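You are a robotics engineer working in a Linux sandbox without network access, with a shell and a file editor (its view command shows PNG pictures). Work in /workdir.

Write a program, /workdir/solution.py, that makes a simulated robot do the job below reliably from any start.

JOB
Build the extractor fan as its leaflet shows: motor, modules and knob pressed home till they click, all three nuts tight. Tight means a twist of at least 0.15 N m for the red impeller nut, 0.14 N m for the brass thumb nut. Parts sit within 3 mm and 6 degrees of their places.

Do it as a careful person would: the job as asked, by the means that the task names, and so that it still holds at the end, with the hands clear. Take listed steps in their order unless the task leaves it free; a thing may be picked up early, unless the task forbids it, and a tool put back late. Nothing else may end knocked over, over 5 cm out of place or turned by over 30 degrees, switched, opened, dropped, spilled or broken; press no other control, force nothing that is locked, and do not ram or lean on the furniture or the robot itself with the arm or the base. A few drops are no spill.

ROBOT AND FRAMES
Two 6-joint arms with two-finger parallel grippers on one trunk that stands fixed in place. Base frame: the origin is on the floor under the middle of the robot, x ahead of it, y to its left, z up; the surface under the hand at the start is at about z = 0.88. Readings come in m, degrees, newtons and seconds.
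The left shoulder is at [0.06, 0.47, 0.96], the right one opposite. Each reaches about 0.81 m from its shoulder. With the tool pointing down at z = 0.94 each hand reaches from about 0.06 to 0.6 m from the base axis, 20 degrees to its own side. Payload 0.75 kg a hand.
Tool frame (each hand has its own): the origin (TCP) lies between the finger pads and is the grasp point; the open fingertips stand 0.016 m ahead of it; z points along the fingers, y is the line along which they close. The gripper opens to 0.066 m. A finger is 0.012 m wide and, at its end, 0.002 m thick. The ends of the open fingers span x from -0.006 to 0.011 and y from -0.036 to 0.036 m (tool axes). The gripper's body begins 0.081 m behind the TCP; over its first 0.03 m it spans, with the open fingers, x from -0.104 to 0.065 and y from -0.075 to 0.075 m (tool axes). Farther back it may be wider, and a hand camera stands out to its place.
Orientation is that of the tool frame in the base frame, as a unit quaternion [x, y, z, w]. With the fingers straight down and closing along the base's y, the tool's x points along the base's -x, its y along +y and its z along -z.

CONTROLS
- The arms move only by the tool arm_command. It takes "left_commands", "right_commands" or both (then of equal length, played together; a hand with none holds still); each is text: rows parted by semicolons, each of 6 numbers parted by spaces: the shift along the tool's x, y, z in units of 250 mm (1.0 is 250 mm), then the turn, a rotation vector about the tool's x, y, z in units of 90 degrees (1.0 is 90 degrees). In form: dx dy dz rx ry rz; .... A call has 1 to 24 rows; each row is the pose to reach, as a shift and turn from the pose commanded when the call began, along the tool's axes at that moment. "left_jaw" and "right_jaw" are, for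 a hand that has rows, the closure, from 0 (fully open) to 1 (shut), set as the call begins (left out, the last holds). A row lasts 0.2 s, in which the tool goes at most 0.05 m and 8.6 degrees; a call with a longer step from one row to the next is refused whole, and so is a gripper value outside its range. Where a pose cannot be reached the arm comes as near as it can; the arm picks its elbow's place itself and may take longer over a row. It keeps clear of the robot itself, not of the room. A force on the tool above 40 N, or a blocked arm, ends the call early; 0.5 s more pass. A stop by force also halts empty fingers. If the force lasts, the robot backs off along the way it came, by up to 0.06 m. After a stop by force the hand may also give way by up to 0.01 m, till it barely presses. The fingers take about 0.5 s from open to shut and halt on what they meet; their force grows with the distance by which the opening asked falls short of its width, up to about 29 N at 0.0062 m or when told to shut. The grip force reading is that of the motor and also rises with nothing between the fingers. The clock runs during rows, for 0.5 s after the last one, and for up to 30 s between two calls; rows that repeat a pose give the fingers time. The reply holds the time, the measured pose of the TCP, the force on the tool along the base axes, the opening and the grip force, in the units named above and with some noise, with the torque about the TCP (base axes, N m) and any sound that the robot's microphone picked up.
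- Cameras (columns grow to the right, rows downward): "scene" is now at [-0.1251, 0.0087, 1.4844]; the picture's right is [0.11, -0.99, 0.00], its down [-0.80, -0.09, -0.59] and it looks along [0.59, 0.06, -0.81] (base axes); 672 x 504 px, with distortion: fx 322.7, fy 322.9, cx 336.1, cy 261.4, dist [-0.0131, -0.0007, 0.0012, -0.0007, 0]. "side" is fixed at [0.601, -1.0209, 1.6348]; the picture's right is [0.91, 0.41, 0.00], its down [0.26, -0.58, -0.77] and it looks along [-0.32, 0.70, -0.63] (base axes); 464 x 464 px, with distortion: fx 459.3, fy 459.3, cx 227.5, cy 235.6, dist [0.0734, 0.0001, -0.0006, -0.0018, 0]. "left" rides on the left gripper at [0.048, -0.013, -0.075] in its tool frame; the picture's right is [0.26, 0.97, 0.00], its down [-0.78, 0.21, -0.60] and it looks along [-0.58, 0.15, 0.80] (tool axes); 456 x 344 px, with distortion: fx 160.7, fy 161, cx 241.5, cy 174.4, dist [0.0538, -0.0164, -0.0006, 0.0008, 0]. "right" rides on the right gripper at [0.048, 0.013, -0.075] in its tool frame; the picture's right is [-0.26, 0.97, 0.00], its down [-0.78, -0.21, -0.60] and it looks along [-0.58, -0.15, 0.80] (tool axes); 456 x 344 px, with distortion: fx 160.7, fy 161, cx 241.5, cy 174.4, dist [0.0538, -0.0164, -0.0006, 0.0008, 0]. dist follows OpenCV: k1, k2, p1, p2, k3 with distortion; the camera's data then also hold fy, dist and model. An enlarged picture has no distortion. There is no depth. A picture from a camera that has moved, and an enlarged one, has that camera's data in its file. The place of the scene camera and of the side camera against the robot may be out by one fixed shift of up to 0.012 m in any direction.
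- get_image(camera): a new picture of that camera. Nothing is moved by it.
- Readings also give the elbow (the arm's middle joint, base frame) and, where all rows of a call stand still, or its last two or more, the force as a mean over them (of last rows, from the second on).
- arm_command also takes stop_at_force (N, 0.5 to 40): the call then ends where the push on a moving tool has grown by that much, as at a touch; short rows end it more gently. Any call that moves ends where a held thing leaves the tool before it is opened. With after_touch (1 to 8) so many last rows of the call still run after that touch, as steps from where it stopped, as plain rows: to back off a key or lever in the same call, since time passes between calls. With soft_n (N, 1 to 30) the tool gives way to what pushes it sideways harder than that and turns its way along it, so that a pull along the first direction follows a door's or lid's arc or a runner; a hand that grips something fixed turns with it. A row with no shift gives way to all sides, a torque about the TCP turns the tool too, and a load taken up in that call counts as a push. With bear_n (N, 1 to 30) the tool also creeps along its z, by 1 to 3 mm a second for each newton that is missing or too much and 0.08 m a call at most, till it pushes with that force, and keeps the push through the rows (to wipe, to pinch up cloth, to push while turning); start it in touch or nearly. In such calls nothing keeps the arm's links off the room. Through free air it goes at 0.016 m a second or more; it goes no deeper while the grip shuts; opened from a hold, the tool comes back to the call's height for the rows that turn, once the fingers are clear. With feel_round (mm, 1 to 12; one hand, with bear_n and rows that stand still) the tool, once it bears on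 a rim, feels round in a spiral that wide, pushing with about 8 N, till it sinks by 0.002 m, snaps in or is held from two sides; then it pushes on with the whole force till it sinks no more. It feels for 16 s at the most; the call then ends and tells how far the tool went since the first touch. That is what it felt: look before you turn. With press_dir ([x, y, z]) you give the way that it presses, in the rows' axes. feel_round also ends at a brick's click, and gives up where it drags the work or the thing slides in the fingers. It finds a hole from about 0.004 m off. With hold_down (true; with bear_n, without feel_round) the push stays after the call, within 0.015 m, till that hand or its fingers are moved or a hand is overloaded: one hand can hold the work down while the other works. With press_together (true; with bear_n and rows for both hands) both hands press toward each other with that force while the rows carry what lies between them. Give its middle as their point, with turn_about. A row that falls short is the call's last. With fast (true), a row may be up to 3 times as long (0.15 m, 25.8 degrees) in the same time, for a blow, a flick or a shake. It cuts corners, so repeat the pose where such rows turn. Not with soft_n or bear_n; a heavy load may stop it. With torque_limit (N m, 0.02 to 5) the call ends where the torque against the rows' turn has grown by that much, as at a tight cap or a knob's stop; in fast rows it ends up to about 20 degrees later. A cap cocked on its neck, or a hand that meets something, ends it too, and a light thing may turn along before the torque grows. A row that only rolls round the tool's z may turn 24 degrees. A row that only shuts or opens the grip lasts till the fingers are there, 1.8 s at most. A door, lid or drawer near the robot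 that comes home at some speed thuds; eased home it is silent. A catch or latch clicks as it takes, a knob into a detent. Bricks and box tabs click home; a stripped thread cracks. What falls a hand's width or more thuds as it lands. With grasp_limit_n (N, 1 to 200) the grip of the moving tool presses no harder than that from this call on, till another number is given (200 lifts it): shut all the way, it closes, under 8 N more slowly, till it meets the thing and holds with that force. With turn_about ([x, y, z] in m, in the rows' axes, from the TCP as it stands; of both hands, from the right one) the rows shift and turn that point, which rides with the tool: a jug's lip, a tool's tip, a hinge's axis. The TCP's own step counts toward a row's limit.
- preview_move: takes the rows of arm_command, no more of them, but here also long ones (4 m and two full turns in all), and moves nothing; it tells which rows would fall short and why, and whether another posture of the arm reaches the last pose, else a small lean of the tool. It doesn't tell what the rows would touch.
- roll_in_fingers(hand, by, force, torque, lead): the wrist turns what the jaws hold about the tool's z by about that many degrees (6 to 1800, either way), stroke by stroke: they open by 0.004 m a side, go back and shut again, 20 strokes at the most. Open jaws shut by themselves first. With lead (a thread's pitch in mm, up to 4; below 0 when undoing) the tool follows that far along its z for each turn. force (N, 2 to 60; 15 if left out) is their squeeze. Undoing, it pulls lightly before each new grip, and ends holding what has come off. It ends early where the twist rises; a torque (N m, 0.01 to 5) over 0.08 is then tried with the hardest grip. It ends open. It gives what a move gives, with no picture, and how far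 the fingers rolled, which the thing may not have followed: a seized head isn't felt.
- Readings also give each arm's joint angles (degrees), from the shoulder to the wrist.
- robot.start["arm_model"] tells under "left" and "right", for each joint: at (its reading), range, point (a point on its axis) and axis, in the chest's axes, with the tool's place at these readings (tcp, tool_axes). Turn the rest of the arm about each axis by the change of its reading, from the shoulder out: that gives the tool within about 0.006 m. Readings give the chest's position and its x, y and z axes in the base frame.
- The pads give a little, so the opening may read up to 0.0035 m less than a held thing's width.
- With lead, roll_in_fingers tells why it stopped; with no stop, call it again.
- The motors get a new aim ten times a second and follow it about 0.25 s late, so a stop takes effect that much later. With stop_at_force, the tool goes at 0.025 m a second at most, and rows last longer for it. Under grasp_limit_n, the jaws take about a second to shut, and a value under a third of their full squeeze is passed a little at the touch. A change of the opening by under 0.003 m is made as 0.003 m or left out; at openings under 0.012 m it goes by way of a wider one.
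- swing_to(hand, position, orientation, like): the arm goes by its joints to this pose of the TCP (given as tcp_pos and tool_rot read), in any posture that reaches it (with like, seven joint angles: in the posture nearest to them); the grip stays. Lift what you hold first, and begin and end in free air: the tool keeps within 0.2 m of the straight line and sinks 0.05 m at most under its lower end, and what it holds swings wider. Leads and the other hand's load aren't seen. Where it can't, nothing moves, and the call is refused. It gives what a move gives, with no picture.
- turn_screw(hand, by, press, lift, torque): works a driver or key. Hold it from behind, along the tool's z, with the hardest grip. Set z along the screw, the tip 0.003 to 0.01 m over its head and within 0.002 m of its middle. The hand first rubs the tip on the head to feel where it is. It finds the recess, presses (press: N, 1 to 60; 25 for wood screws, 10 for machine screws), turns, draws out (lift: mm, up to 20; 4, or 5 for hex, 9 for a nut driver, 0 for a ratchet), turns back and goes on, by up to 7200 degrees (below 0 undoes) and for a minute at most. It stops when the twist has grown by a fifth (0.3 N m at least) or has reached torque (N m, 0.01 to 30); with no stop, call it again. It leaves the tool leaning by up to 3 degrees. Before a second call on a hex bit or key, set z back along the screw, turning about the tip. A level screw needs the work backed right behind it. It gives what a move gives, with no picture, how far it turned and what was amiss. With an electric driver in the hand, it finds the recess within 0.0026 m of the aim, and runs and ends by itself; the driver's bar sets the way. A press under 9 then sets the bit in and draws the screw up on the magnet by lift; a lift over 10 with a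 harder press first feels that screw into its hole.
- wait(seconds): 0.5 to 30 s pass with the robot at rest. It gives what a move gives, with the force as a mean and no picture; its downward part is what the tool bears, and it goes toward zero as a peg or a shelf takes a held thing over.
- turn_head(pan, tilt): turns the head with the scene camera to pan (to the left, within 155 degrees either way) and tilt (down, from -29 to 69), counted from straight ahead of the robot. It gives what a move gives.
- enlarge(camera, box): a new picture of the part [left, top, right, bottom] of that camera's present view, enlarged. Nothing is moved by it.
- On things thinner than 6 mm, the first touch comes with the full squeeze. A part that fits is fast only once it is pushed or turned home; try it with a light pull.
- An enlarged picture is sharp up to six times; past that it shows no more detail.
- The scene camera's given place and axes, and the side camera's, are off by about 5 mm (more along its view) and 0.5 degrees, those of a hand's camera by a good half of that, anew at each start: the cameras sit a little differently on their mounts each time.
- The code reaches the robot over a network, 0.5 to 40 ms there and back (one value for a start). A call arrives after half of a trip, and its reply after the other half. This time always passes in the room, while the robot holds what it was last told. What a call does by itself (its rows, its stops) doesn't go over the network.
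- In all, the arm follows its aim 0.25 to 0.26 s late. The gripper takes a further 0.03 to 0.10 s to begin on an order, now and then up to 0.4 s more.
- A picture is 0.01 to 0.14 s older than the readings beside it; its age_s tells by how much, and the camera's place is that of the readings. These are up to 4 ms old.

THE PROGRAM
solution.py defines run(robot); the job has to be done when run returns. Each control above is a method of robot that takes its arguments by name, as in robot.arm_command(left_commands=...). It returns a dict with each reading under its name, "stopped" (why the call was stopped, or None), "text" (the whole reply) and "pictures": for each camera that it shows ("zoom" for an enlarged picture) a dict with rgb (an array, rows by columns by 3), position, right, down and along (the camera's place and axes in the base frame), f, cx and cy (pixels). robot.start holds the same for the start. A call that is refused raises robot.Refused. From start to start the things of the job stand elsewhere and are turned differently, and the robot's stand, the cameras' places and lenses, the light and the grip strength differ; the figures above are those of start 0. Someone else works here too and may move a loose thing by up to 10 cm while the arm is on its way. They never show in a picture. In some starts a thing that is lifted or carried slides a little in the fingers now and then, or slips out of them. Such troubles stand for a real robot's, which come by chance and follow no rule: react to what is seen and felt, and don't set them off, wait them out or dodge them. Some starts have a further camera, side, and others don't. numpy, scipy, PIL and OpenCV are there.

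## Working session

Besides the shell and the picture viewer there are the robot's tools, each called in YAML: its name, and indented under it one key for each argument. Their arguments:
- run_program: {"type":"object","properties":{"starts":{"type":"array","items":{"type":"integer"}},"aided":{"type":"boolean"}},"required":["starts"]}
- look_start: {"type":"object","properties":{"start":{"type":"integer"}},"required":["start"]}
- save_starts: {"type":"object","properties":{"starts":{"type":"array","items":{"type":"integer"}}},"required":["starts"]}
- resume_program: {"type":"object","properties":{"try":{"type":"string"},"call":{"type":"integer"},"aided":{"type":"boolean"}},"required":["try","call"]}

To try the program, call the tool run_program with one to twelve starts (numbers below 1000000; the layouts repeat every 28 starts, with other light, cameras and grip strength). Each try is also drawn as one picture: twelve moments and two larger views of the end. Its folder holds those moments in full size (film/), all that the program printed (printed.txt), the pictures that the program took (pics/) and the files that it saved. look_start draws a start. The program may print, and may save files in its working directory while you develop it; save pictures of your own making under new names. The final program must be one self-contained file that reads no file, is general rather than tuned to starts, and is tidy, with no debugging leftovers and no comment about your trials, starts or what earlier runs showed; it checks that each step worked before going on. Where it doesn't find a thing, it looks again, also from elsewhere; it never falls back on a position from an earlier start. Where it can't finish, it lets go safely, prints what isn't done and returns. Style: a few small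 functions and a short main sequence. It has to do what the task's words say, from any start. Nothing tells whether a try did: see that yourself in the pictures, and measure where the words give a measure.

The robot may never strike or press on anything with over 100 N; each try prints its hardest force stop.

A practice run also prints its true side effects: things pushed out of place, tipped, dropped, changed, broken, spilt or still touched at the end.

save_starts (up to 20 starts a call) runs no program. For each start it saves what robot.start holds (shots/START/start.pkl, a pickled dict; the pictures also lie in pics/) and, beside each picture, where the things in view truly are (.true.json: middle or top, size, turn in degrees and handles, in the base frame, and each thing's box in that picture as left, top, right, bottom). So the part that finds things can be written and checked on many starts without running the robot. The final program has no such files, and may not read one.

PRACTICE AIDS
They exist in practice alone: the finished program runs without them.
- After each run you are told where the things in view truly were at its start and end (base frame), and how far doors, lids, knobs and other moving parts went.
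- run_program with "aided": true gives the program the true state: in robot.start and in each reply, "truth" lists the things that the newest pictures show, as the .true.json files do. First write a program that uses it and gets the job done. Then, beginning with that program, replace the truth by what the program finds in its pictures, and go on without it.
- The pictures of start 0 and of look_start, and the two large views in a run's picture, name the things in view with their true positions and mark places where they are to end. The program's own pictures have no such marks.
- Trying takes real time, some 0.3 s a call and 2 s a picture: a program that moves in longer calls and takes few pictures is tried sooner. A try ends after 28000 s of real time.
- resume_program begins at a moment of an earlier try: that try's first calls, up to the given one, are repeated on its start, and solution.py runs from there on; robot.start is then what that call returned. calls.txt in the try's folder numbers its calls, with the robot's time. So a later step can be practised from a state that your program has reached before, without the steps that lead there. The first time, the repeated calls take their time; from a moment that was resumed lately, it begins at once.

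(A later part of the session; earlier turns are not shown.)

```bash
cd /workdir && cat src/a_geom.py src/b_shape.py src/c_parts.py
```

```text
from functools import cache

import cv2
import numpy as np
from scipy import ndimage
from scipy.spatial.transform import Rotation

MM = 0.001
X, Y, Z = np.eye(3)
inv = np.linalg.inv
norm = np.linalg.norm


# ---------------------------------------------------------------- poses

def pose(turn=None, at=(0, 0, 0)):
    T = np.eye(4)
    T[:3, :3] = np.eye(3) if turn is None else turn
    T[:3, 3] = at
    return T


def shift(by):
    return pose(at=by)


def rot(vector):
    """Rotation matrix of a rotation vector in degrees."""
    return cv2.Rodrigues(np.radians(np.asarray(vector, float)))[0]


def rotvec(turn):
    return Rotation.from_matrix(turn[:3, :3]).as_rotvec(degrees=True)


def turn_about(point, vector):
    turn = rot(vector)
    return pose(turn, point - turn @ point)


def apply(T, points):
    return points @ T[:3, :3].T + T[:3, 3]


def unit(v):
    return v / (norm(v, axis=-1, keepdims=True) + 1e-12)


def heading(v):
    return np.degrees(np.arctan2(v[1], v[0]))


def toward(degrees):
    return np.array([np.cos(np.radians(degrees)), np.sin(np.radians(degrees)), 0.0])


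def wrap(degrees, period=360):
    return (degrees + period / 2) % period - period / 2


def angle(a, b):
    return np.degrees(np.arctan2(norm(np.cross(a, b)), a @ b))


def swing(a, b):
    """The smallest rotation vector that takes direction a to direction b."""
    return unit(np.cross(a, b)) * angle(a, b)


def between(A, B, share):
    turn = rot(rotvec(B[:3, :3] @ A[:3, :3].T) * share) @ A[:3, :3]
    return pose(turn, A[:3, 3] + (B[:3, 3] - A[:3, 3]) * share)


# ---------------------------------------------------------------- shapes

class Shape:
    """A part in its own frame: solid pieces, and points along the edges that show in pictures.

    It is described in millimetres and kept in metres."""

    FACES = ((0, 1, 2, 3), (4, 5, 6, 7), (0, 1, 5, 4), (1, 2, 6, 5), (2, 3, 7, 6), (3, 0, 4, 7))

    def __init__(self, spacing=2.0):
        self.spacing = spacing
        self.edges = np.zeros((0, 9))  # point, direction along the edge, direction away from the solid
        self.rods = []
        self.tubes = np.zeros((0, 6))
        self.blocks = np.zeros((0, 6, 4))
        self.corners = np.zeros((0, 3))
        self.hulls = []

    def _mark(self, points, along, away):
        rows = np.hstack(np.broadcast_arrays(points * MM, unit(along), unit(away)))
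        self.edges = np.vstack([self.edges, rows])

    def line(self, a, b, away):
        a, b = np.asarray(a, float), np.asarray(b, float)
        n = max(int(norm(b - a) / self.spacing), 1)
        self._mark(a + np.outer((np.arange(n) + 0.5) / n, b - a), b - a, np.asarray(away, float))
        return self

    def circle(self, r, z, at=(0, 0), side=1):
        turns = np.linspace(0, 360, max(int(6.3 * r / self.spacing), 16), endpoint=False)
        out = np.array([toward(a) for a in turns])
        self._mark(out * r + [*at, z], np.cross(Z, out), out * side)
        return self

    def rectangle(self, a, b, z, at=(0, 0), side=1):
        c = np.array([[a, b, 0], [-a, b, 0], [-a, -b, 0], [a, -b, 0]], float)
        for p, q in zip(c, np.roll(c, -1, 0)):
            self.line(p + [*at, z], q + [*at, z], (p + q) * side)
        return self

    def tube(self, r, z0, z1, at=(0, 0), hole=0, rims=(0, 1), sides=True):
        self.tubes = np.vstack([self.tubes, np.array([*at, z0, z1, r, hole]) * MM])
        ring = np.array([toward(a) for a in range(0, 360, 20)]) * r + [*at, 0]
        self.corners = np.vstack([self.corners, (ring + z0 * Z) * MM, (ring + z1 * Z) * MM])
        if sides:
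            self.rods.append(np.array([*at, z0, z1, r]) * MM)
        for z in np.array([z0, z1])[list(rims)]:
            self.circle(r, z, at)
            if hole:
                self.circle(hole, z, at, -1)
        return self

    def block(self, corners, edges=()):
        """A convex piece between two quadrangles; edges are pairs of its corners."""
        c = np.asarray(corners, float)
        planes = []
        for i, j, k, _ in self.FACES:
            n = unit(np.cross(c[j] - c[i], c[k] - c[i]))
            n = n if n @ (c[i] - c.mean(0)) > 0 else -n
            planes.append([*n, (c @ n).max() * MM])
        self.blocks = np.concatenate([self.blocks, [planes]])
        self.corners = np.vstack([self.corners, c * MM])
        self.hulls.append(c * MM)
        for i, j in edges:
            away, along = (c[i] + c[j]) / 2 - c.mean(0), unit(c[j] - c[i])
            self.line(c[i], c[j], away - along * (away @ along))
        return self

    def slab(self, a, b, z0, z1, at=(0, 0)):
        signs = ((1, 1), (-1, 1), (-1, -1), (1, -1))
        return self.block([[at[0] + i * a, at[1] + j * b, z] for z in (z0, z1) for i, j in signs])

    def box(self, a, b, z0, z1, at=(0, 0), wall=0, inner_foot=True):
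        if wall:
            for s in (-1, 1):
                self.slab(wall / 2, b, z0, z1, (at[0] + s * (a - wall / 2), at[1]))
                self.slab(a, wall / 2, z0, z1, (at[0], at[1] + s * (b - wall / 2)))
            for z in (z1, z0)[:1 + inner_foot]:
                self.rectangle(a - wall, b - wall, z, at, -1)
        else:
            self.slab(a, b, z0, z1, at)
        self.rectangle(a, b, z0, at).rectangle(a, b, z1, at)
        for i in (-1, 1):
            for j in (-1, 1):
                x, y = at[0] + i * a, at[1] + j * b
                self.line((x, y, z0), (x, y, z1), (i, j, 0))
        return self

    def skin(self, spacing):
        """Points all over the surface, that many millimetres apart."""
        def steps(length):
            return np.linspace(0, 1, int(length / MM / spacing) + 2)

        patches = []
        for a, b, c, d in (hull[list(face)] for hull in self.hulls for face in self.FACES):
            u, v = steps(max(norm(b - a), norm(c - d)))[:, None, None], steps(max(norm(d - a), norm(c - b)))[:, None]
            patches.append(((a + u * (b - a)) * (1 - v) + (d + u * (c - d)) * v).reshape(-1, 3))
        for x, y, z0, z1, r, hole in self.tubes:
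            rings = [(r, z0 + (z1 - z0) * t) for t in steps(z1 - z0)]
            rings += [(hole + (r - hole) * t, z) for t in steps(r - hole) for z in (z0, z1)]
            for radius, z in rings:
                t = 2 * np.pi * steps(2 * np.pi * radius)
                patches.append(np.column_stack([x + radius * np.cos(t), y + radius * np.sin(t), z + 0 * t]))
        points = np.vstack(patches)
        return points[np.unique(np.round(points / (0.5 * spacing * MM)), axis=0, return_index=True)[1]]

    def edges_from(self, eye):
        """The fixed edges and the outlines of the round pieces, as seen from eye."""
        rows = [self.edges]
        for x, y, z0, z1, r in self.rods:
            d = eye - [x, y, eye[2]]
            if norm(d) > 1.5 * r:
                n = max(int((z1 - z0) / MM / self.spacing), 2)
                heights = z0 + (np.arange(n) + 0.5) / n * (z1 - z0)
                for s in (-1, 1):
                    out = toward(heading(d) + s * np.degrees(np.arccos(r / norm(d))))
                    points = out * r + [x, y, 0] + np.outer(heights, Z)
                    rows.append(np.hstack(np.broadcast_arrays(points, Z, out)))
        return np.vstack(rows)

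    def cuts(self, a, b, grow=-0.05 * MM):
        """Which of the segments from a to b pass through the shape, grown by that much."""
        d = b - a + 1e-9
        hit = np.zeros(len(d), bool)
        if len(self.blocks):
            normals, offsets = self.blocks[..., :3].reshape(-1, 3), self.blocks[..., 3].ravel()
            rate = (d @ normals.T).reshape(len(d), -1, 6)
            t = (offsets + grow - a @ normals.T).reshape(len(d), -1, 6) / rate
            enter = np.where(rate < 0, t, 0).max(2).clip(min=0)
            leave = np.where(rate > 0, t, 1).min(2).clip(max=1)
            hit |= (enter < leave).any(1)
        if len(self.tubes):
            x, y, z0, z1, r, hole = self.tubes.T
            ta, tb = (z0 - grow - a[:, 2:]) / d[:, 2:], (z1 + grow - a[:, 2:]) / d[:, 2:]
            enter, leave = np.minimum(ta, tb).clip(min=0), np.maximum(ta, tb).clip(max=1)
            px, py, dx, dy = a[:, :1] - x, a[:, 1:2] - y, d[:, :1], d[:, 1:2]
            nearest = np.clip(-(px * dx + py * dy) / (dx * dx + dy * dy), enter, leave)
            near, first, last = (np.hypot(px + t * dx, py + t * dy) for t in (nearest, enter, leave))
            hit |= ((enter < leave) & (near < r + grow) & (np.maximum(first, last) > hole - grow)).any(1)
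        return hit


# ---------------------------------------------------------------- the fan's parts and the gripper

SEAT, STUDS = (-27, 0), ((75, 50), (-75, -50))
GREEN_SOCKET, BLUE_SOCKET, ROUND_SOCKET = (47, 40), (60, -2), (58, -43)
WIDEST = 0.066
DOWN = np.diag([-1.0, 1, -1])
FINGERTIP = 15.9
PAD_MIDDLE = 3.4


def housing_shape():
    s = Shape(2.5).slab(87, 62, 0, 3).box(90, 65, 0, 25, wall=3, inner_foot=False).rectangle(87, 62, 3, side=-1)
    for at in (GREEN_SOCKET, BLUE_SOCKET):
        s.box(17.5, 12.5, 3, 10, at, wall=3)
    s.tube(26.5, 3, 10, SEAT, hole=22.5).tube(13.2, 3, 10, ROUND_SOCKET, hole=10.4)
    for at in STUDS:
        s.tube(5, 3, 32, at).tube(2.8, 32, 90, at, rims=(1,))
    return s


def impeller_shape():
    s = Shape().tube(15.7, 0, 28, hole=4.2, rims=(1,))
    blade = np.array([[x, y, 8.3 + 0.4 * y] for x, y in ((13, -4.9), (41.2, -14.7), (41.2, 14.4), (13, 4.8))])
    for k in range(7):
        corners = blade @ rot(Z * k * 360 / 7).T
        s.block(np.vstack([corners - 1.2 * Z, corners]), [(4, 5), (5, 6), (6, 7)])
    return s


def motor_shape():
    s = Shape(1.5).tube(22, 0.4, 21.9).tube(21, 21.9, 23, rims=(1,), sides=False).tube(3.5, 23, 61)
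    return s.circle(22.1, 7.8).circle(22.1, 16.7).circle(17.85, 23).circle(19.05, 23)


def cover_shape(s, z):
    """Adds the cover to a shape, with its rim at that height."""
    s.box(90, 65, z, z + 53).tube(17, z + 53, z + 67, SEAT, rims=(1,))
    for k, r in enumerate((44.4, 37.6, 34.2, 30.6, 26.8)):
        s.circle(r, z + 53, SEAT, (-1) ** (k + 1))
    for at in STUDS:
        s.circle(3.5, z + 53, at, -1)
    return s.circle(4.1, z + 53, BLUE_SOCKET, -1)


def brass_nut_shape():
    return Shape(1).tube(11, 0.5, 12.2, hole=3.3, rims=(0,)).tube(10.3, 12.2, 13, hole=3.3, rims=(1,), sides=False)


def cap_shape(r, height):
    return Shape(1).tube(r, 0, height - 1.5, rims=(0,)).tube(0.93 * r, height - 1.5, height, rims=(1,), sides=False)


def capacitor_shape():
    s = Shape(1.5).tube(8.9, 0, 1, rims=(0,), sides=False).tube(10, 1, 41, rims=())
    return s.tube(8.9, 41, 42, rims=(1,), sides=False)


def finger_sections(gap, side):
    """The corners of a finger's cross-sections, from its tip to the gripper's body."""
    sections = ((FINGERTIP, -1.8, 8.55, 0, 0.62), (-34.6, -19.6, 18.9, 5, 22.2), (-50, -24, 30, 6, 29), (-81, -24, 31, 8, 30))
    return np.array([[[x, side * (gap / MM / 2 + u), z] for x, u in ((a, near), (b, near), (b, far), (a, far))]
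                     for z, a, b, near, far in sections])


def finger_shape(gap, pieces=(0, 1, 2)):
    s = Shape(1.5)
    for side in (-1, 1):
        sections = finger_sections(gap, side)
        for k in pieces:
            s.block(np.vstack(sections[k:k + 2]), [(0, 1), (0, 4), (2, 6)] if k == 0 else [])
    return s


@cache
def gripper_points(gap):
    """Points on the fingers' front halves, and on the rest of the hand with its cameras."""
    body = finger_shape(gap, (1,)).slab(33, 75, -112, -81).slab(38, 23, -130, -84, (-70, 0))
    body.slab(17, 28, -98, -73, (50, 0)).slab(36, 36, -235, -215)
    return finger_shape(gap, (0,)).skin(4), body.skin(9)


class Part:
    """A part of the fan: its shape, its place in the housing, how it is gripped, and where it is."""

    def __init__(self, name, shape, grips, home=(0, 0, 0), depth=0, fixing=None, round=True, straddle=0):
        self.name, self.shape, self.grips, self.round = name, shape, grips, round
        self.home, self.depth = shift(np.array(home) * MM), depth * MM
        self.fixing, self.straddle = fixing, straddle * MM
        self.spins = np.array([pose(rot(Z * a)) for a in range(0, 360, 15 if round else 360)])
        self.skin, self.coarse = shape.skin(1.8), shape.skin(8)
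        self.middle = (shape.corners.min(0) + shape.corners.max(0)) / 2
        self.radius = norm(shape.corners - self.middle, axis=1).max()
        self.T, self.mounted = None, False

    @property
    def centre(self):
        return apply(self.T, self.middle)

    @property
    def corners(self):
        return apply(self.T, self.shape.corners)

    def resting(self, turn, point):
        """The pose in which the part, turned so, rests on the level of a point with its middle above it."""
        corners = (self.shape.corners - self.middle) @ turn.T
        return pose(turn, point - turn @ self.middle - Z * corners[:, 2].min())

    def unspun(self, T):
        """The same pose, with a round part turned about its axis so that its y is level."""
        up = T[2, :3]
        return T @ pose(rot(Z * heading(up))) if self.round and up[2] < 0.995 else T


class Grip:
    """A pose of the tool in a part's frame: the pads lie on a point, and the tool leans from the part's axis."""

    DEPTH = 11

    def __init__(self, point, direction, width, lean, pad=PAD_MIDDLE, roll=0):
        self.point, self.width, self.lean = np.array(point) * MM, width * MM, abs(roll) or lean
        self.opening, self.ajar = self.width + 16 * MM, self.width + 7 * MM
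        turn = rot(Z * direction) @ rot(X * roll) @ rot(Y * lean) @ DOWN
        self.T = pose(turn, self.point - turn @ [pad, 0, self.DEPTH + 2 * bool(roll)] * MM)


SLIGHT, STEEP, FROM_BEHIND = (0, 12, 24, 34), (40, 46, 54), (70, 90, 110, 128)


def leaning(point, direction, width, leans=SLIGHT):
    return [Grip(point, direction, width, lean) for lean in sorted({*leans, *(-lean for lean in leans)})]


def side_grips(widths, high, middle, low, length=None):
    """Grips for a part that may stand, lie or be upside down; widths go round it in quarter turns."""
    grips, long = [], high - middle > 5
    for k, width in enumerate(widths):
        grips += leaning((0, 0, high), 90 * k, width, SLIGHT + STEEP)
        grips += leaning((0, 0, middle), 90 * k, width, (SLIGHT + STEEP) * long + FROM_BEHIND)
        grips += leaning((0, 0, low), 90 * k, width, (78, 90, 102) * long + (134, 146))
        grips += leaning((0, 0, high), 90 * k, width, (78, 90, 102) * long)
        if length:
            leans = (0, 12, -12, 25, -25, 40, -40) if len(widths) > 1 else (0,)
            grips += [Grip((0, 0, length / 2), 90 * k, length, lean, pad, roll)
                      for lean in leans for roll in (90, -90) for pad in ((-1, 8) if long else (PAD_MIDDLE,))]
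    return grips


def nut_grips(width, height):
    """The first one has the nut on the tool's axis, for turning it."""
    others = [grip for grip in side_grips([width], 0.63 * height, 0.5 * height, 0.4 * height, height) if grip.lean]
    return [Grip((0, 0, 0.63 * height), 0, width, 0, pad=0), *others]


def hub_grips(z):
    return [grip for direction in range(0, 360, 20) for grip in leaning((*SEAT, z + 60), direction, 34)]


def open_housing():
    walls = [((x, y, 19), 0) for x in (-45, 0, 45) for y in (-63.5, 63.5)]
    walls += [((x, y, 19), 90) for x in (-88.5, 88.5) for y in (-25, 0, 25)]
    grips = [grip for point, a in walls for flip in (0, 180) for grip in leaning(point, a + flip, 3)]
    return Part("housing", housing_shape(), grips, round=False)


def closed_housing():
    return Part("housing", cover_shape(housing_shape(), 25), hub_grips(25), round=False)


def fan_parts():
    """The parts, in the order in which they go on."""
    ring = Shape(3).tube(52, 0, 47.6, hole=48.7)
    humidity = Shape(1.5).box(13.7, 8.8, 0.2, 42.8)
    timer = Shape(1.5).box(13.7, 8.7, 0.2, 58.2).tube(3, 58.2, 85)
    faces = [18, 28, 18, 28]
    return [
        Part("duct ring", ring, leaning((0, 50.4, 37), 0, 3.3), (*SEAT, 3), 13),
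        Part("motor", motor_shape(), side_grips([44], 15, 12, 9), (*SEAT, 3), 7, "click", straddle=22),
        Part("impeller", impeller_shape(), leaning((0, 0, 22), 0, 31.5), (*SEAT, 27), 38),
        Part("red nut", cap_shape(12.05, 14.8), nut_grips(24, 14.8), (*SEAT, 55), 8, "thread"),
        Part("humidity module", humidity, side_grips(faces, 33, 23, 10, 43), (*GREEN_SOCKET, 3), 7, "click", False),
        Part("capacitor", capacitor_shape(), side_grips([20], 33, 23, 10, 42), (*ROUND_SOCKET, 3), 7, "click"),
        Part("timer module", timer, side_grips(faces, 48, 34, 12), (*BLUE_SOCKET, 3), 7, "click", False, 10),
        Part("cover", cover_shape(Shape(3), 0), hub_grips(0), (0, 0, 25), 16, round=False),
        *(Part("brass nut", brass_nut_shape(), nut_grips(22, 13), (*at, 78), 13, "thread") for at in STUDS),
        Part("knob", cap_shape(9.05, 14), side_grips([18], 8.8, 7, 5.5, 14), (*BLUE_SOCKET, 79), 9, "click")]
```

```bash
cd /workdir && cat src/d_view.py src/e_kin.py src/f_arm.py
```

```text
# ---------------------------------------------------------------- pictures and fitting

class View:
    """A picture, the pose of its camera, and the (shape, pose) pairs that may hide things in it."""

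    def __init__(self, picture, camera=None, screens=()):
        axes = np.column_stack([picture["right"], picture["down"], picture["along"]])
        self.given = pose(Rotation.from_matrix(axes).as_matrix(), picture["position"])
        self.camera = self.given if camera is None else camera
        self.screens = list(screens)
        self.f = np.array([picture["f"], picture.get("fy", picture["f"])])
        self.centre = np.array([picture["cx"], picture["cy"]])
        self.dist = np.asarray(picture.get("dist", np.zeros(5)), float)
        self.rgb = cv2.GaussianBlur(picture["rgb"].astype(np.float32), (0, 0), 0.7)
        self.size = np.array(self.rgb.shape[1::-1])
        self.dx = cv2.Scharr(self.rgb, -1, 1, 0) / 32
        self.dy = cv2.Scharr(self.rgb, -1, 0, 1) / 32
        self.grain = max(float(np.median(norm(self.dx, axis=2))), 0.5)
        self._fields = {}

    @property
    def eye(self):
        return self.camera[:3, 3]

    def project(self, points):
        q = (points - self.eye) @ self.camera[:3, :3]
        xy = q[..., :2] / np.maximum(q[..., 2:], 0.005)
        if self.dist.any():
            k1, k2, p1, p2, _ = self.dist
            x, y = xy[..., 0], xy[..., 1]
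            r2 = np.minimum(x * x + y * y, 4.0)
            xy = xy * (1 + k1 * r2 + k2 * r2 * r2)[..., None] + np.stack(
                [2 * p1 * x * y + p2 * (r2 + 2 * x * x), p1 * (r2 + 2 * y * y) + 2 * p2 * x * y], -1)
        return xy * self.f + self.centre

    def rays(self, pixels):
        matrix = np.array([[self.f[0], 0, self.centre[0]], [0, self.f[1], self.centre[1]], [0, 0, 1]])
        xy = cv2.undistortPoints(np.reshape(pixels, (-1, 1, 2)).astype(float), matrix, self.dist)[:, 0]
        return np.column_stack([xy, np.ones(len(xy))]) @ self.camera[:3, :3].T

    def ground(self, pixels, z):
        """Where the rays through these pixels meet the level plane at height z."""
        d = self.rays(pixels)
        return self.eye + d * (z - self.eye[2]) / np.minimum(d[:, 2:], -1e-3)

    def scale(self, point):
        """Pixels a metre at that point."""
        return self.f[0] / max((point - self.eye) @ self.camera[:3, 2], 0.02)

    def shows(self, points, others=(), margin=3):
        uv = self.project(points)
        seen = ((uv > margin) & (uv < self.size - 1 - margin)).all(1)
        seen &= (points - self.eye) @ self.camera[:3, 2] > 0.01
        for shape, T, grow in [(s, T, 1.5 * MM) for s, T in self.screens] + [(s, T, -0.05 * MM) for s, T in others]:
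            if seen.any():
                back = inv(T)
                seen[seen] = ~shape.cuts(apply(back, points[seen]), apply(back, self.eye), grow)
        return seen

    def outline(self, shape, T, others=()):
        """The visible edge points of a shape and their directions, in the shape's frame."""
        rows = shape.edges_from(apply(inv(T), self.eye))
        rows = rows[self.shows(apply(T, rows[:, :3] + 0.15 * MM * rows[:, 6:]), [(shape, T), *others])]
        return rows[:, :3], rows[:, 3:6]

    def trace(self, points, along, T):
        """Pixels and normals of edge points."""
        uv = self.project(apply(T, points))
        tangent = unit(self.project(apply(T, points + 0.1 * MM * along)) - uv)
        return uv, tangent[:, ::-1] * [-1, 1]

    def field(self, blur):
        """The direction of the edges at each pixel, as cosine and sine of the doubled angle."""
        if blur not in self._fields:
            xx, yy, xy = ((a * b).sum(2) for a, b in ((self.dx, self.dx), (self.dy, self.dy), (self.dx, self.dy)))
            power = xx + yy
            level = power + cv2.GaussianBlur(power, (0, 0), 2.0) + (2.5 * self.grain) ** 2
            field = 1.5 * np.dstack([xx - yy, 2 * xy]) / level[..., None]
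            self._fields[blur] = cv2.GaussianBlur(field, (0, 0), blur) * np.sqrt(1 + blur * blur / 2)
        return self._fields[blur]

    def agreement(self, uv, normals, blur):
        """How well the picture's edges at these pixels run the way that the normals say."""
        field = sample(self.field(blur), uv)
        nx, ny = normals[..., 0], normals[..., 1]
        return field[..., 0] * (nx * nx - ny * ny) + field[..., 1] * 2 * nx * ny

    def nearest_edges(self, uv, normals, reach):
        """For each edge point, the distance along its normal to an edge in the picture, and a weight."""
        steps = np.arange(-np.ceil(reach) - 1, np.ceil(reach) + 1.1, 0.5)
        line = uv[:, None] + steps[:, None] * normals[:, None]
        side = normals[:, None, ::-1] * [-1, 1]
        dx, dy = (sum(sample(g, line + k * side) for k in (-1.2, 0, 1.2)) / 3 for g in (self.dx, self.dy))
        nx, ny = normals[:, None, :1], normals[:, None, 1:]
        across, along = norm(dx * nx + dy * ny, axis=2), norm(dx * ny - dy * nx, axis=2)
        left, mid, right = across[:, :-2], across[:, 1:-1], across[:, 2:]
        strength = mid ** 2 / (mid ** 2 + (2.5 * self.grain) ** 2 + (0.3 * across.max(1, keepdims=True)) ** 2)
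        strength *= (mid > left) & (mid >= right) & (along[:, 1:-1] < 0.6 * mid)
        best = (strength * np.exp(-(steps[1:-1] / reach) ** 2)).argmax(1)
        a, b, c, weight = (v[np.arange(len(uv)), best] for v in (left, mid, right, strength))
        return steps[1:-1][best] + np.clip(0.25 * (a - c) / np.minimum(a - 2 * b + c, -1e-6), -0.5, 0.5), weight


def sample(image, uv):
    flat = uv.reshape(-1, 2).astype(np.float32)
    grid = np.resize(flat, (len(flat) // 512 + 1, 512, 2))
    values = cv2.remap(image, grid, None, cv2.INTER_LINEAR).reshape(len(grid) * 512, -1)
    return values[:len(flat)].reshape(*uv.shape[:-1], -1)


def leeway(turn, move, axes=None):
    """The spread of a pose: degrees about and millimetres along three axes."""
    axes = np.eye(3) if axes is None else axes[:3, :3]
    spread = np.zeros((6, 6))
    spread[:3, :3], spread[3:, 3:] = axes * turn, axes * move * MM
    return spread


def nudged(T, pivot, twist):
    return shift(twist[3:]) @ turn_about(pivot, twist[:3]) @ T


class Search:
    """Coarse matching: the outline moves over the picture as far as the spread of its pose allows."""

    def __init__(self, view, shape, T, spread, pivot, others=()):
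        points, along = view.outline(shape, T, others)
        pick = np.linspace(0, len(points) - 1, min(len(points), 240)).astype(int)
        points, along = points[pick], along[pick]
        self.view = view
        self.uv, self.normals = view.trace(points, along, T)
        _, sizes, self.basis = np.linalg.svd(spread / np.repeat([[1], [MM]], 3, 0), full_matrices=False)
        self.basis = self.basis[sizes > 1e-6]
        moved = [view.project(apply(nudged(T, pivot, 0.1 * spread @ z), points)) for z in self.basis]
        self.flow = ((np.array(moved) - self.uv) * 10).astype(np.float32)

    def scores(self, z, blur):
        uv = self.uv.astype(np.float32) + np.tensordot(z.astype(np.float32), self.flow, 1)
        return self.view.agreement(uv, self.normals, blur).mean(-1) - 0.004 * (z * z).sum(-1)

    def shifts(self, keep):
        """The best shifts of the whole outline, and the width of the grid that they lie on."""
        common = self.flow.mean(1)
        cover = common.T @ common + 0.25 * np.eye(2)
        step = max(round(np.sqrt(cover.diagonal().max()) / 5), 1)
        du, dv = (np.arange(-n, n + 1) * step for n in np.ceil(3 * np.sqrt(cover.diagonal()) / step))
        z = np.stack(np.meshgrid(du, dv), -1) @ inv(cover) @ common.T
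        score = self.scores(z, 0.6 * step + 0.4)
        peaks = score == ndimage.maximum_filter(score, 3)
        return z[peaks][np.argsort(-score[peaks])[:keep]], step

    def candidates(self, keep):
        if len(self.uv) < 8:
            return []
        z, step = self.shifts(8)
        across = (self.flow * self.normals).sum(2) / np.sqrt(len(self.uv))
        ways, sizes, _ = np.linalg.svd(across, full_matrices=False)
        random = np.random.default_rng(0)
        for jitter in np.geomspace(2 * step + 2, 1.0, 6):
            steps = random.normal(size=(900, len(sizes))) * np.minimum(jitter / 2 / (sizes + 1e-6), 0.8)
            z = np.vstack([z, z[np.arange(900) % len(z)] + steps * random.random((900, 1)) * 1.6 @ ways.T])
            z = z[np.argsort(-self.scores(z, round(0.3 * jitter + 0.6, 1)))[:150]]
            apart = norm((z[:, None] - z) @ ways * sizes, axis=2) > max(0.4 * jitter, 1.2)
            z = z[(apart | np.triu(np.ones_like(apart))).all(1)][:16]
        return z[:keep] @ self.basis


class Fit:
    """The pose near T at which a shape's edges match those of the views best."""

    def __init__(self, views, shape, T, spread, pivot=None, others=(), start=None, reach=3.0):
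        pivot = apply(T, shape.corners.mean(0)) if pivot is None else pivot
        z = np.zeros(spread.shape[1]) if start is None else start.copy()
        self.score, self.count, self.information = 0.0, 0, np.eye(len(z))
        for r in (reach, 0.7 * reach, 0.4 * reach + 1, 2.0, 1.5):
            self.T = nudged(T, pivot, spread @ z)
            terms = [self._terms(v, shape, spread, pivot + (spread @ z)[3:], others, r) for v in views]
            J, gap, weight = (np.concatenate(t) for t in zip(*terms))
            if len(gap) < 8:
                return
            step = np.zeros(len(z))
            for width in (r, r / 2, r / 3):
                w = weight / (1 + ((gap - J @ step) / width) ** 2) ** 2 / max(r / 2, 1) ** 2
                self.information = J.T @ (J * w[:, None]) + np.eye(len(z))
                step = np.linalg.solve(self.information, J.T @ (w * gap) - z)
            z += step
        self.T, self.z, self.count = nudged(T, pivot, spread @ z), z, len(gap)
        self.score = float((weight * np.exp(-((gap - J @ step) / 1.2) ** 2)).mean())

    def _terms(self, view, shape, spread, pivot, others, reach):
        points, along = view.outline(shape, self.T, others)
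        if not len(points):
            return np.zeros((0, spread.shape[1])), np.zeros(0), np.zeros(0)
        uv, normals = view.trace(points, along, self.T)
        world = apply(self.T, points)
        slope = np.stack([((view.project(world + 1e-5 * e) - uv) * normals).sum(1) * 1e5 for e in (X, Y, Z)], 1)
        J = np.hstack([np.radians(np.cross(world - pivot, slope)), slope]) @ spread
        return (J, *view.nearest_edges(uv, normals, reach))


def register(views, shape, T, spread, pivot=None, others=(), keep=2):
    """Like Fit, but from farther off."""
    pivot = apply(T, shape.corners.mean(0)) if pivot is None else pivot
    starts = [*Search(views[0], shape, T, spread, pivot, others).candidates(keep)] or [None]
    return max((Fit(views, shape, T, spread, pivot, others, z) for z in starts), key=lambda fit: fit.score)


# ---------------------------------------------------------------- arm kinematics

TOOL_AXES = np.array([[0.0, 0, 1], [0, 1, 0], [-1, 0, 0]])


class Chain:
    """The six joints of an arm: waist, shoulder, elbow, forearm roll, wrist pitch and wrist roll."""

    LOW = np.array([-170, -80, 32, -120, 14, -168])
    HIGH = np.array([170, 62, 160, 120, 122, 168])

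    def __init__(self, model, chest):
        points = np.array(model["point"]) + chest
        self.shoulder = points[1]
        self.upper = norm(points[3] - points[1])
        self.fore = norm(points[5] - points[3])
        self.hand = norm(np.array(model["tcp"]) + chest - points[5])
        self.crook = 90 - np.degrees(np.arcsin((points[3] - points[1])[2] / self.upper)) - model["at"][1]

    def frames(self, q):
        """A point on each joint's axis, the axes, and the pose of the tool."""
        links = (0 * X, self.upper * rot(self.crook * Y) @ Z, self.fore * X, 0 * X, self.hand * X, 0 * X)
        turn, at, points, axes = np.eye(3), self.shoulder, [], []
        for axis, value, link in zip((Z, Y, Y, X, Y, X), q - [0, 0, 90, 0, 0, 0], links):
            points.append(at)
            axes.append(turn @ axis)
            turn = turn @ rot(axis * value)
            at = at + turn @ link
        return np.array(points), np.array(axes), pose(turn @ TOOL_AXES, at)

    def tool(self, q):
        return self.frames(q)[2]

    def jacobian(self, q, point=None):
        """Degrees of turn and metres of travel at the point, for a degree of each joint."""
        points, axes, T = self.frames(q)
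        point = T[:3, 3] if point is None else point
        return np.hstack([axes, np.radians(np.cross(axes, point - points))]).T

    def joints(self, T):
        """The joint angles for one pose or a stack of poses; out of reach, the arm is stretched."""
        w = T[..., :3, 3] - self.hand * T[..., :3, 2] - self.shoulder
        waist, span = np.arctan2(w[..., 1], w[..., 0]), norm(w, axis=-1)
        rise = np.arcsin(w[..., 2] / span)
        a, b = self.upper, self.fore
        upper = rise + np.arccos(np.clip((a * a + span ** 2 - b * b) / (2 * a * span), -1, 1))
        fore = rise - np.arccos(np.clip((b * b + span ** 2 - a * a) / (2 * b * span), -1, 1))
        c, s, cf, sf = np.cos(waist), np.sin(waist), np.cos(fore), np.sin(fore)
        back = np.stack([c * cf, s * cf, sf, -s, c, 0 * c, -c * sf, -s * sf, cf], -1).reshape(*c.shape, 3, 3)
        m = back @ T[..., :3, :3] @ TOOL_AXES.T
        q = np.degrees(np.stack([
            waist, np.pi / 2 - upper, upper - fore, np.arctan2(m[..., 1, 0], -m[..., 2, 0]),
            np.arccos(m[..., 0, 0].clip(-1, 1)), np.arctan2(m[..., 0, 1], m[..., 0, 2])], -1))
        return q + np.array([0, -1, 1, 0, 0, 0]) * self.crook

    def margin(self, T):
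        """Degrees by which the joints stay inside their useful range."""
        q = self.joints(T)
        return np.minimum(q - self.LOW, self.HIGH - q).min(-1)

    def reaching(self, T):
        """The pose, leaned towards the shoulder as far as it takes to get there."""
        axis = toward(heading(T[:3, 3] - self.shoulder) - 90)
        poses = np.array([turn_about(T[:3, 3], axis * lean) @ T for lean in range(0, 50, 2)])
        q = self.joints(poses)
        return poses[np.argmax((q[:, 2] > self.LOW[2] - 4) & (q[:, 4] < self.HIGH[4]))]


# ---------------------------------------------------------------- the arms

class Arm:
    """One arm. Its poses are true ones: the motors' readings with the joints' offsets added."""

    SOFTNESS = np.array([0.28, 0.38, 0.25, 0.7, 0.65, 2.0])  # degrees for each N m

    def __init__(self, rig, side):
        self.rig, self.side = rig, side
        self.chain = Chain(rig.reply["arm_model"][side], np.array(rig.reply["chest position"]))
        self.given_mount = inv(self.read) @ View(rig.reply["pictures"][side]).given
        self.mount = self.given_mount
        self.offsets = np.zeros(6)
        self.trim = np.zeros(6)
        self.aim, self.trust = self.read, 1
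        self.held, self.grip, self.hold = None, None, None

    def reading(self, name):
        return np.array(self.rig.reply[f"{self.side}_{name}"])

    @property
    def read(self):
        return pose(Rotation.from_quat(self.reading("tool_rot")).as_matrix(), self.reading("tcp_pos"))

    @property
    def q(self):
        return self.chain.joints(self.read) + self.offsets

    @property
    def T(self):
        return self.chain.tool(self.q)

    @property
    def gap(self):
        return float(self.reading("finger_gap"))

    def track_aim(self, known):
        """The commanded pose is not reported, but shows in the motors' torque."""
        points, axes, _ = self.chain.frames(self.q)
        torque = np.r_[(axes[:3] * np.cross(points[4] - points[:3], self.reading("wrist_force"))).sum(1),
                       axes[3:] @ self.reading("moment")]
        self.trust = min(self.trust + 1, 8) if known else 1
        self.aim = between(self.aim, self.chain.tool(self.q - self.offsets - self.SOFTNESS * torque), 1 / self.trust)

    def command(self, aims, gap=None, **options):
        """Sends one call whose rows are these commanded poses; tells whether it ran to its end."""
        steps = [inv(self.aim) @ T for T in aims]
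        rows = [" ".join(f"{v:.5f}" for v in [*(D[:3, 3] / 0.25), *(rotvec(D) / 90)]) for D in steps]
        options[f"{self.side}_commands"] = ";".join(rows)
        if gap is not None:
            options[f"{self.side}_jaw"] = float(np.clip(1 - gap / WIDEST, 0, 1))
        reply = self.rig.call("arm_command", **options)
        ended = not reply["stopped"] and "out of reach" not in reply["text"]
        self.aim = aims[-1]
        self.track_aim(ended and not options.keys() & {"bear_n", "soft_n"})
        return ended

    def stay(self, rows, gap=None, **options):
        return self.command([self.aim] * rows, gap, **options)

    def slack(self):
        """Degrees by which the aim of a joint must lead it, either way, to overcome its friction."""
        load = norm(self.chain.frames(self.q)[0][4, :2] - self.chain.shoulder[:2])
        return np.array([[-0.07, -0.3 - 2.2 * load, -0.3, -0.06, -0.2, -0.05], [0.07, 0.35 + load, 0.25, 0.06, 0.2, 0.05]])

    def follow(self, path, pace=1.0, rest=1, learn=0.0, **options):
        """Goes through a list of joint angles; with learn, that share of the error is made up for from then on."""
        at, slack = self.q, self.slack()
        aims = [self.chain.joints(self.aim) + self.offsets]
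        lead = np.clip(aims[0] - at - self.trim, *slack * 0.6)
        for q in path:
            moving = abs(q - at) > 0.08
            lead = np.where(moving, np.where(q > at, slack[1], slack[0]), lead)
            at = np.where(moving, q, at)
            aims.append(q + lead + self.trim)
        rows = [self.chain.tool(q - self.offsets) for q in self.paced(aims, pace)]
        rows += rows[-1:] * rest
        for chunk in np.array_split(rows, (len(rows) - 1) // 24 + 1):
            if not self.command(chunk, **options):
                return False
        self.trim = self.trim + learn * np.clip(path[-1] - self.q, -1, 1)
        return True

    def paced(self, aims, pace):
        """Evenly spaced rows along a path of joint aims."""
        fine = np.vstack([np.linspace(a, b, int(abs(b - a).max() / 2) + 2)[1:] for a, b in zip(aims, aims[1:])])
        fine = np.vstack([aims[0], fine])
        poses = [self.chain.tool(q) for q in fine]
        steps = [max(norm(B[:3, 3] - A[:3, 3]) / 0.038, norm(rotvec(inv(A) @ B)) / 7.2) for A, B in zip(poses, poses[1:])]
        clock = np.r_[0, np.cumsum(steps)] / pace
        times = np.linspace(0, clock[-1], int(clock[-1]) + 2)[1:]
        return list(np.column_stack([np.interp(times, clock, column) for column in fine.T]))

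    def straight(self, T):
        """Joint angles along the straight way to a pose."""
        start = self.T
        n = int(max(norm(T[:3, 3] - start[:3, 3]) / (6 * MM), norm(rotvec(inv(start) @ T)) / 4)) + 1
        return [self.chain.joints(between(start, T, (k + 1) / n)) for k in range(n)]

    def line(self, T, pace=0.35, **options):
        return self.follow(self.straight(T), pace, **options)

    def bear(self, force):
        """Leans straight down with about that force; the shoulder is left ready to follow what gives way."""
        points, axes, T = self.chain.frames(self.q)
        lead = self.SOFTNESS * (axes * np.cross(T[:3, 3] - points, -force * Z)).sum(1)
        lead[1] += self.slack()[1, 1]
        goal = self.chain.tool(self.q + lead - self.offsets)
        self.command([between(self.aim, goal, share) for share in (0.5, 1, 1)])

    def miss(self, T, point, height=0.5):
        """Millimetres by which a point of the tool's frame is off its place in a pose; the turn counts a little."""
        off = (apply(self.T, point) - apply(T, point)) / MM
        return norm([*off[:2], height * off[2], 0.5 * norm(rotvec(inv(self.T) @ T))])

    def settle(self, T, back, within, point=FINGERTIP * MM * Z, height=0.5, tries=4):
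        """Comes to a pose, and anew from a step back, till it is met well enough."""
        for k in range(tries):
            if k:
                self.line(shift(back) @ T, rest=0)
            self.line(T, 0.15, learn=0.5)
            if self.miss(T, point, height) < within:
                break

    def view(self, points=None):
        """A picture of the hand's camera; with points, an enlarged one that takes them in."""
        picture = self.rig.picture(self.side, self.blank(), points)
        view = View(picture, screens=[(finger_shape(self.gap), np.eye(4))])
        view.q = self.chain.joints(view.given @ inv(self.given_mount))
        return self.placed(view)

    def placed(self, view):
        view.tool = self.chain.tool(view.q + self.offsets)
        view.camera = view.tool @ self.mount
        view.screens = [(view.screens[0][0], view.tool)]
        return view

    def blank(self):
        """The camera where it is now, for telling where things would show."""
        view = self.rig.lenses[self.side]
        view.camera = self.T @ self.mount
        return view
```

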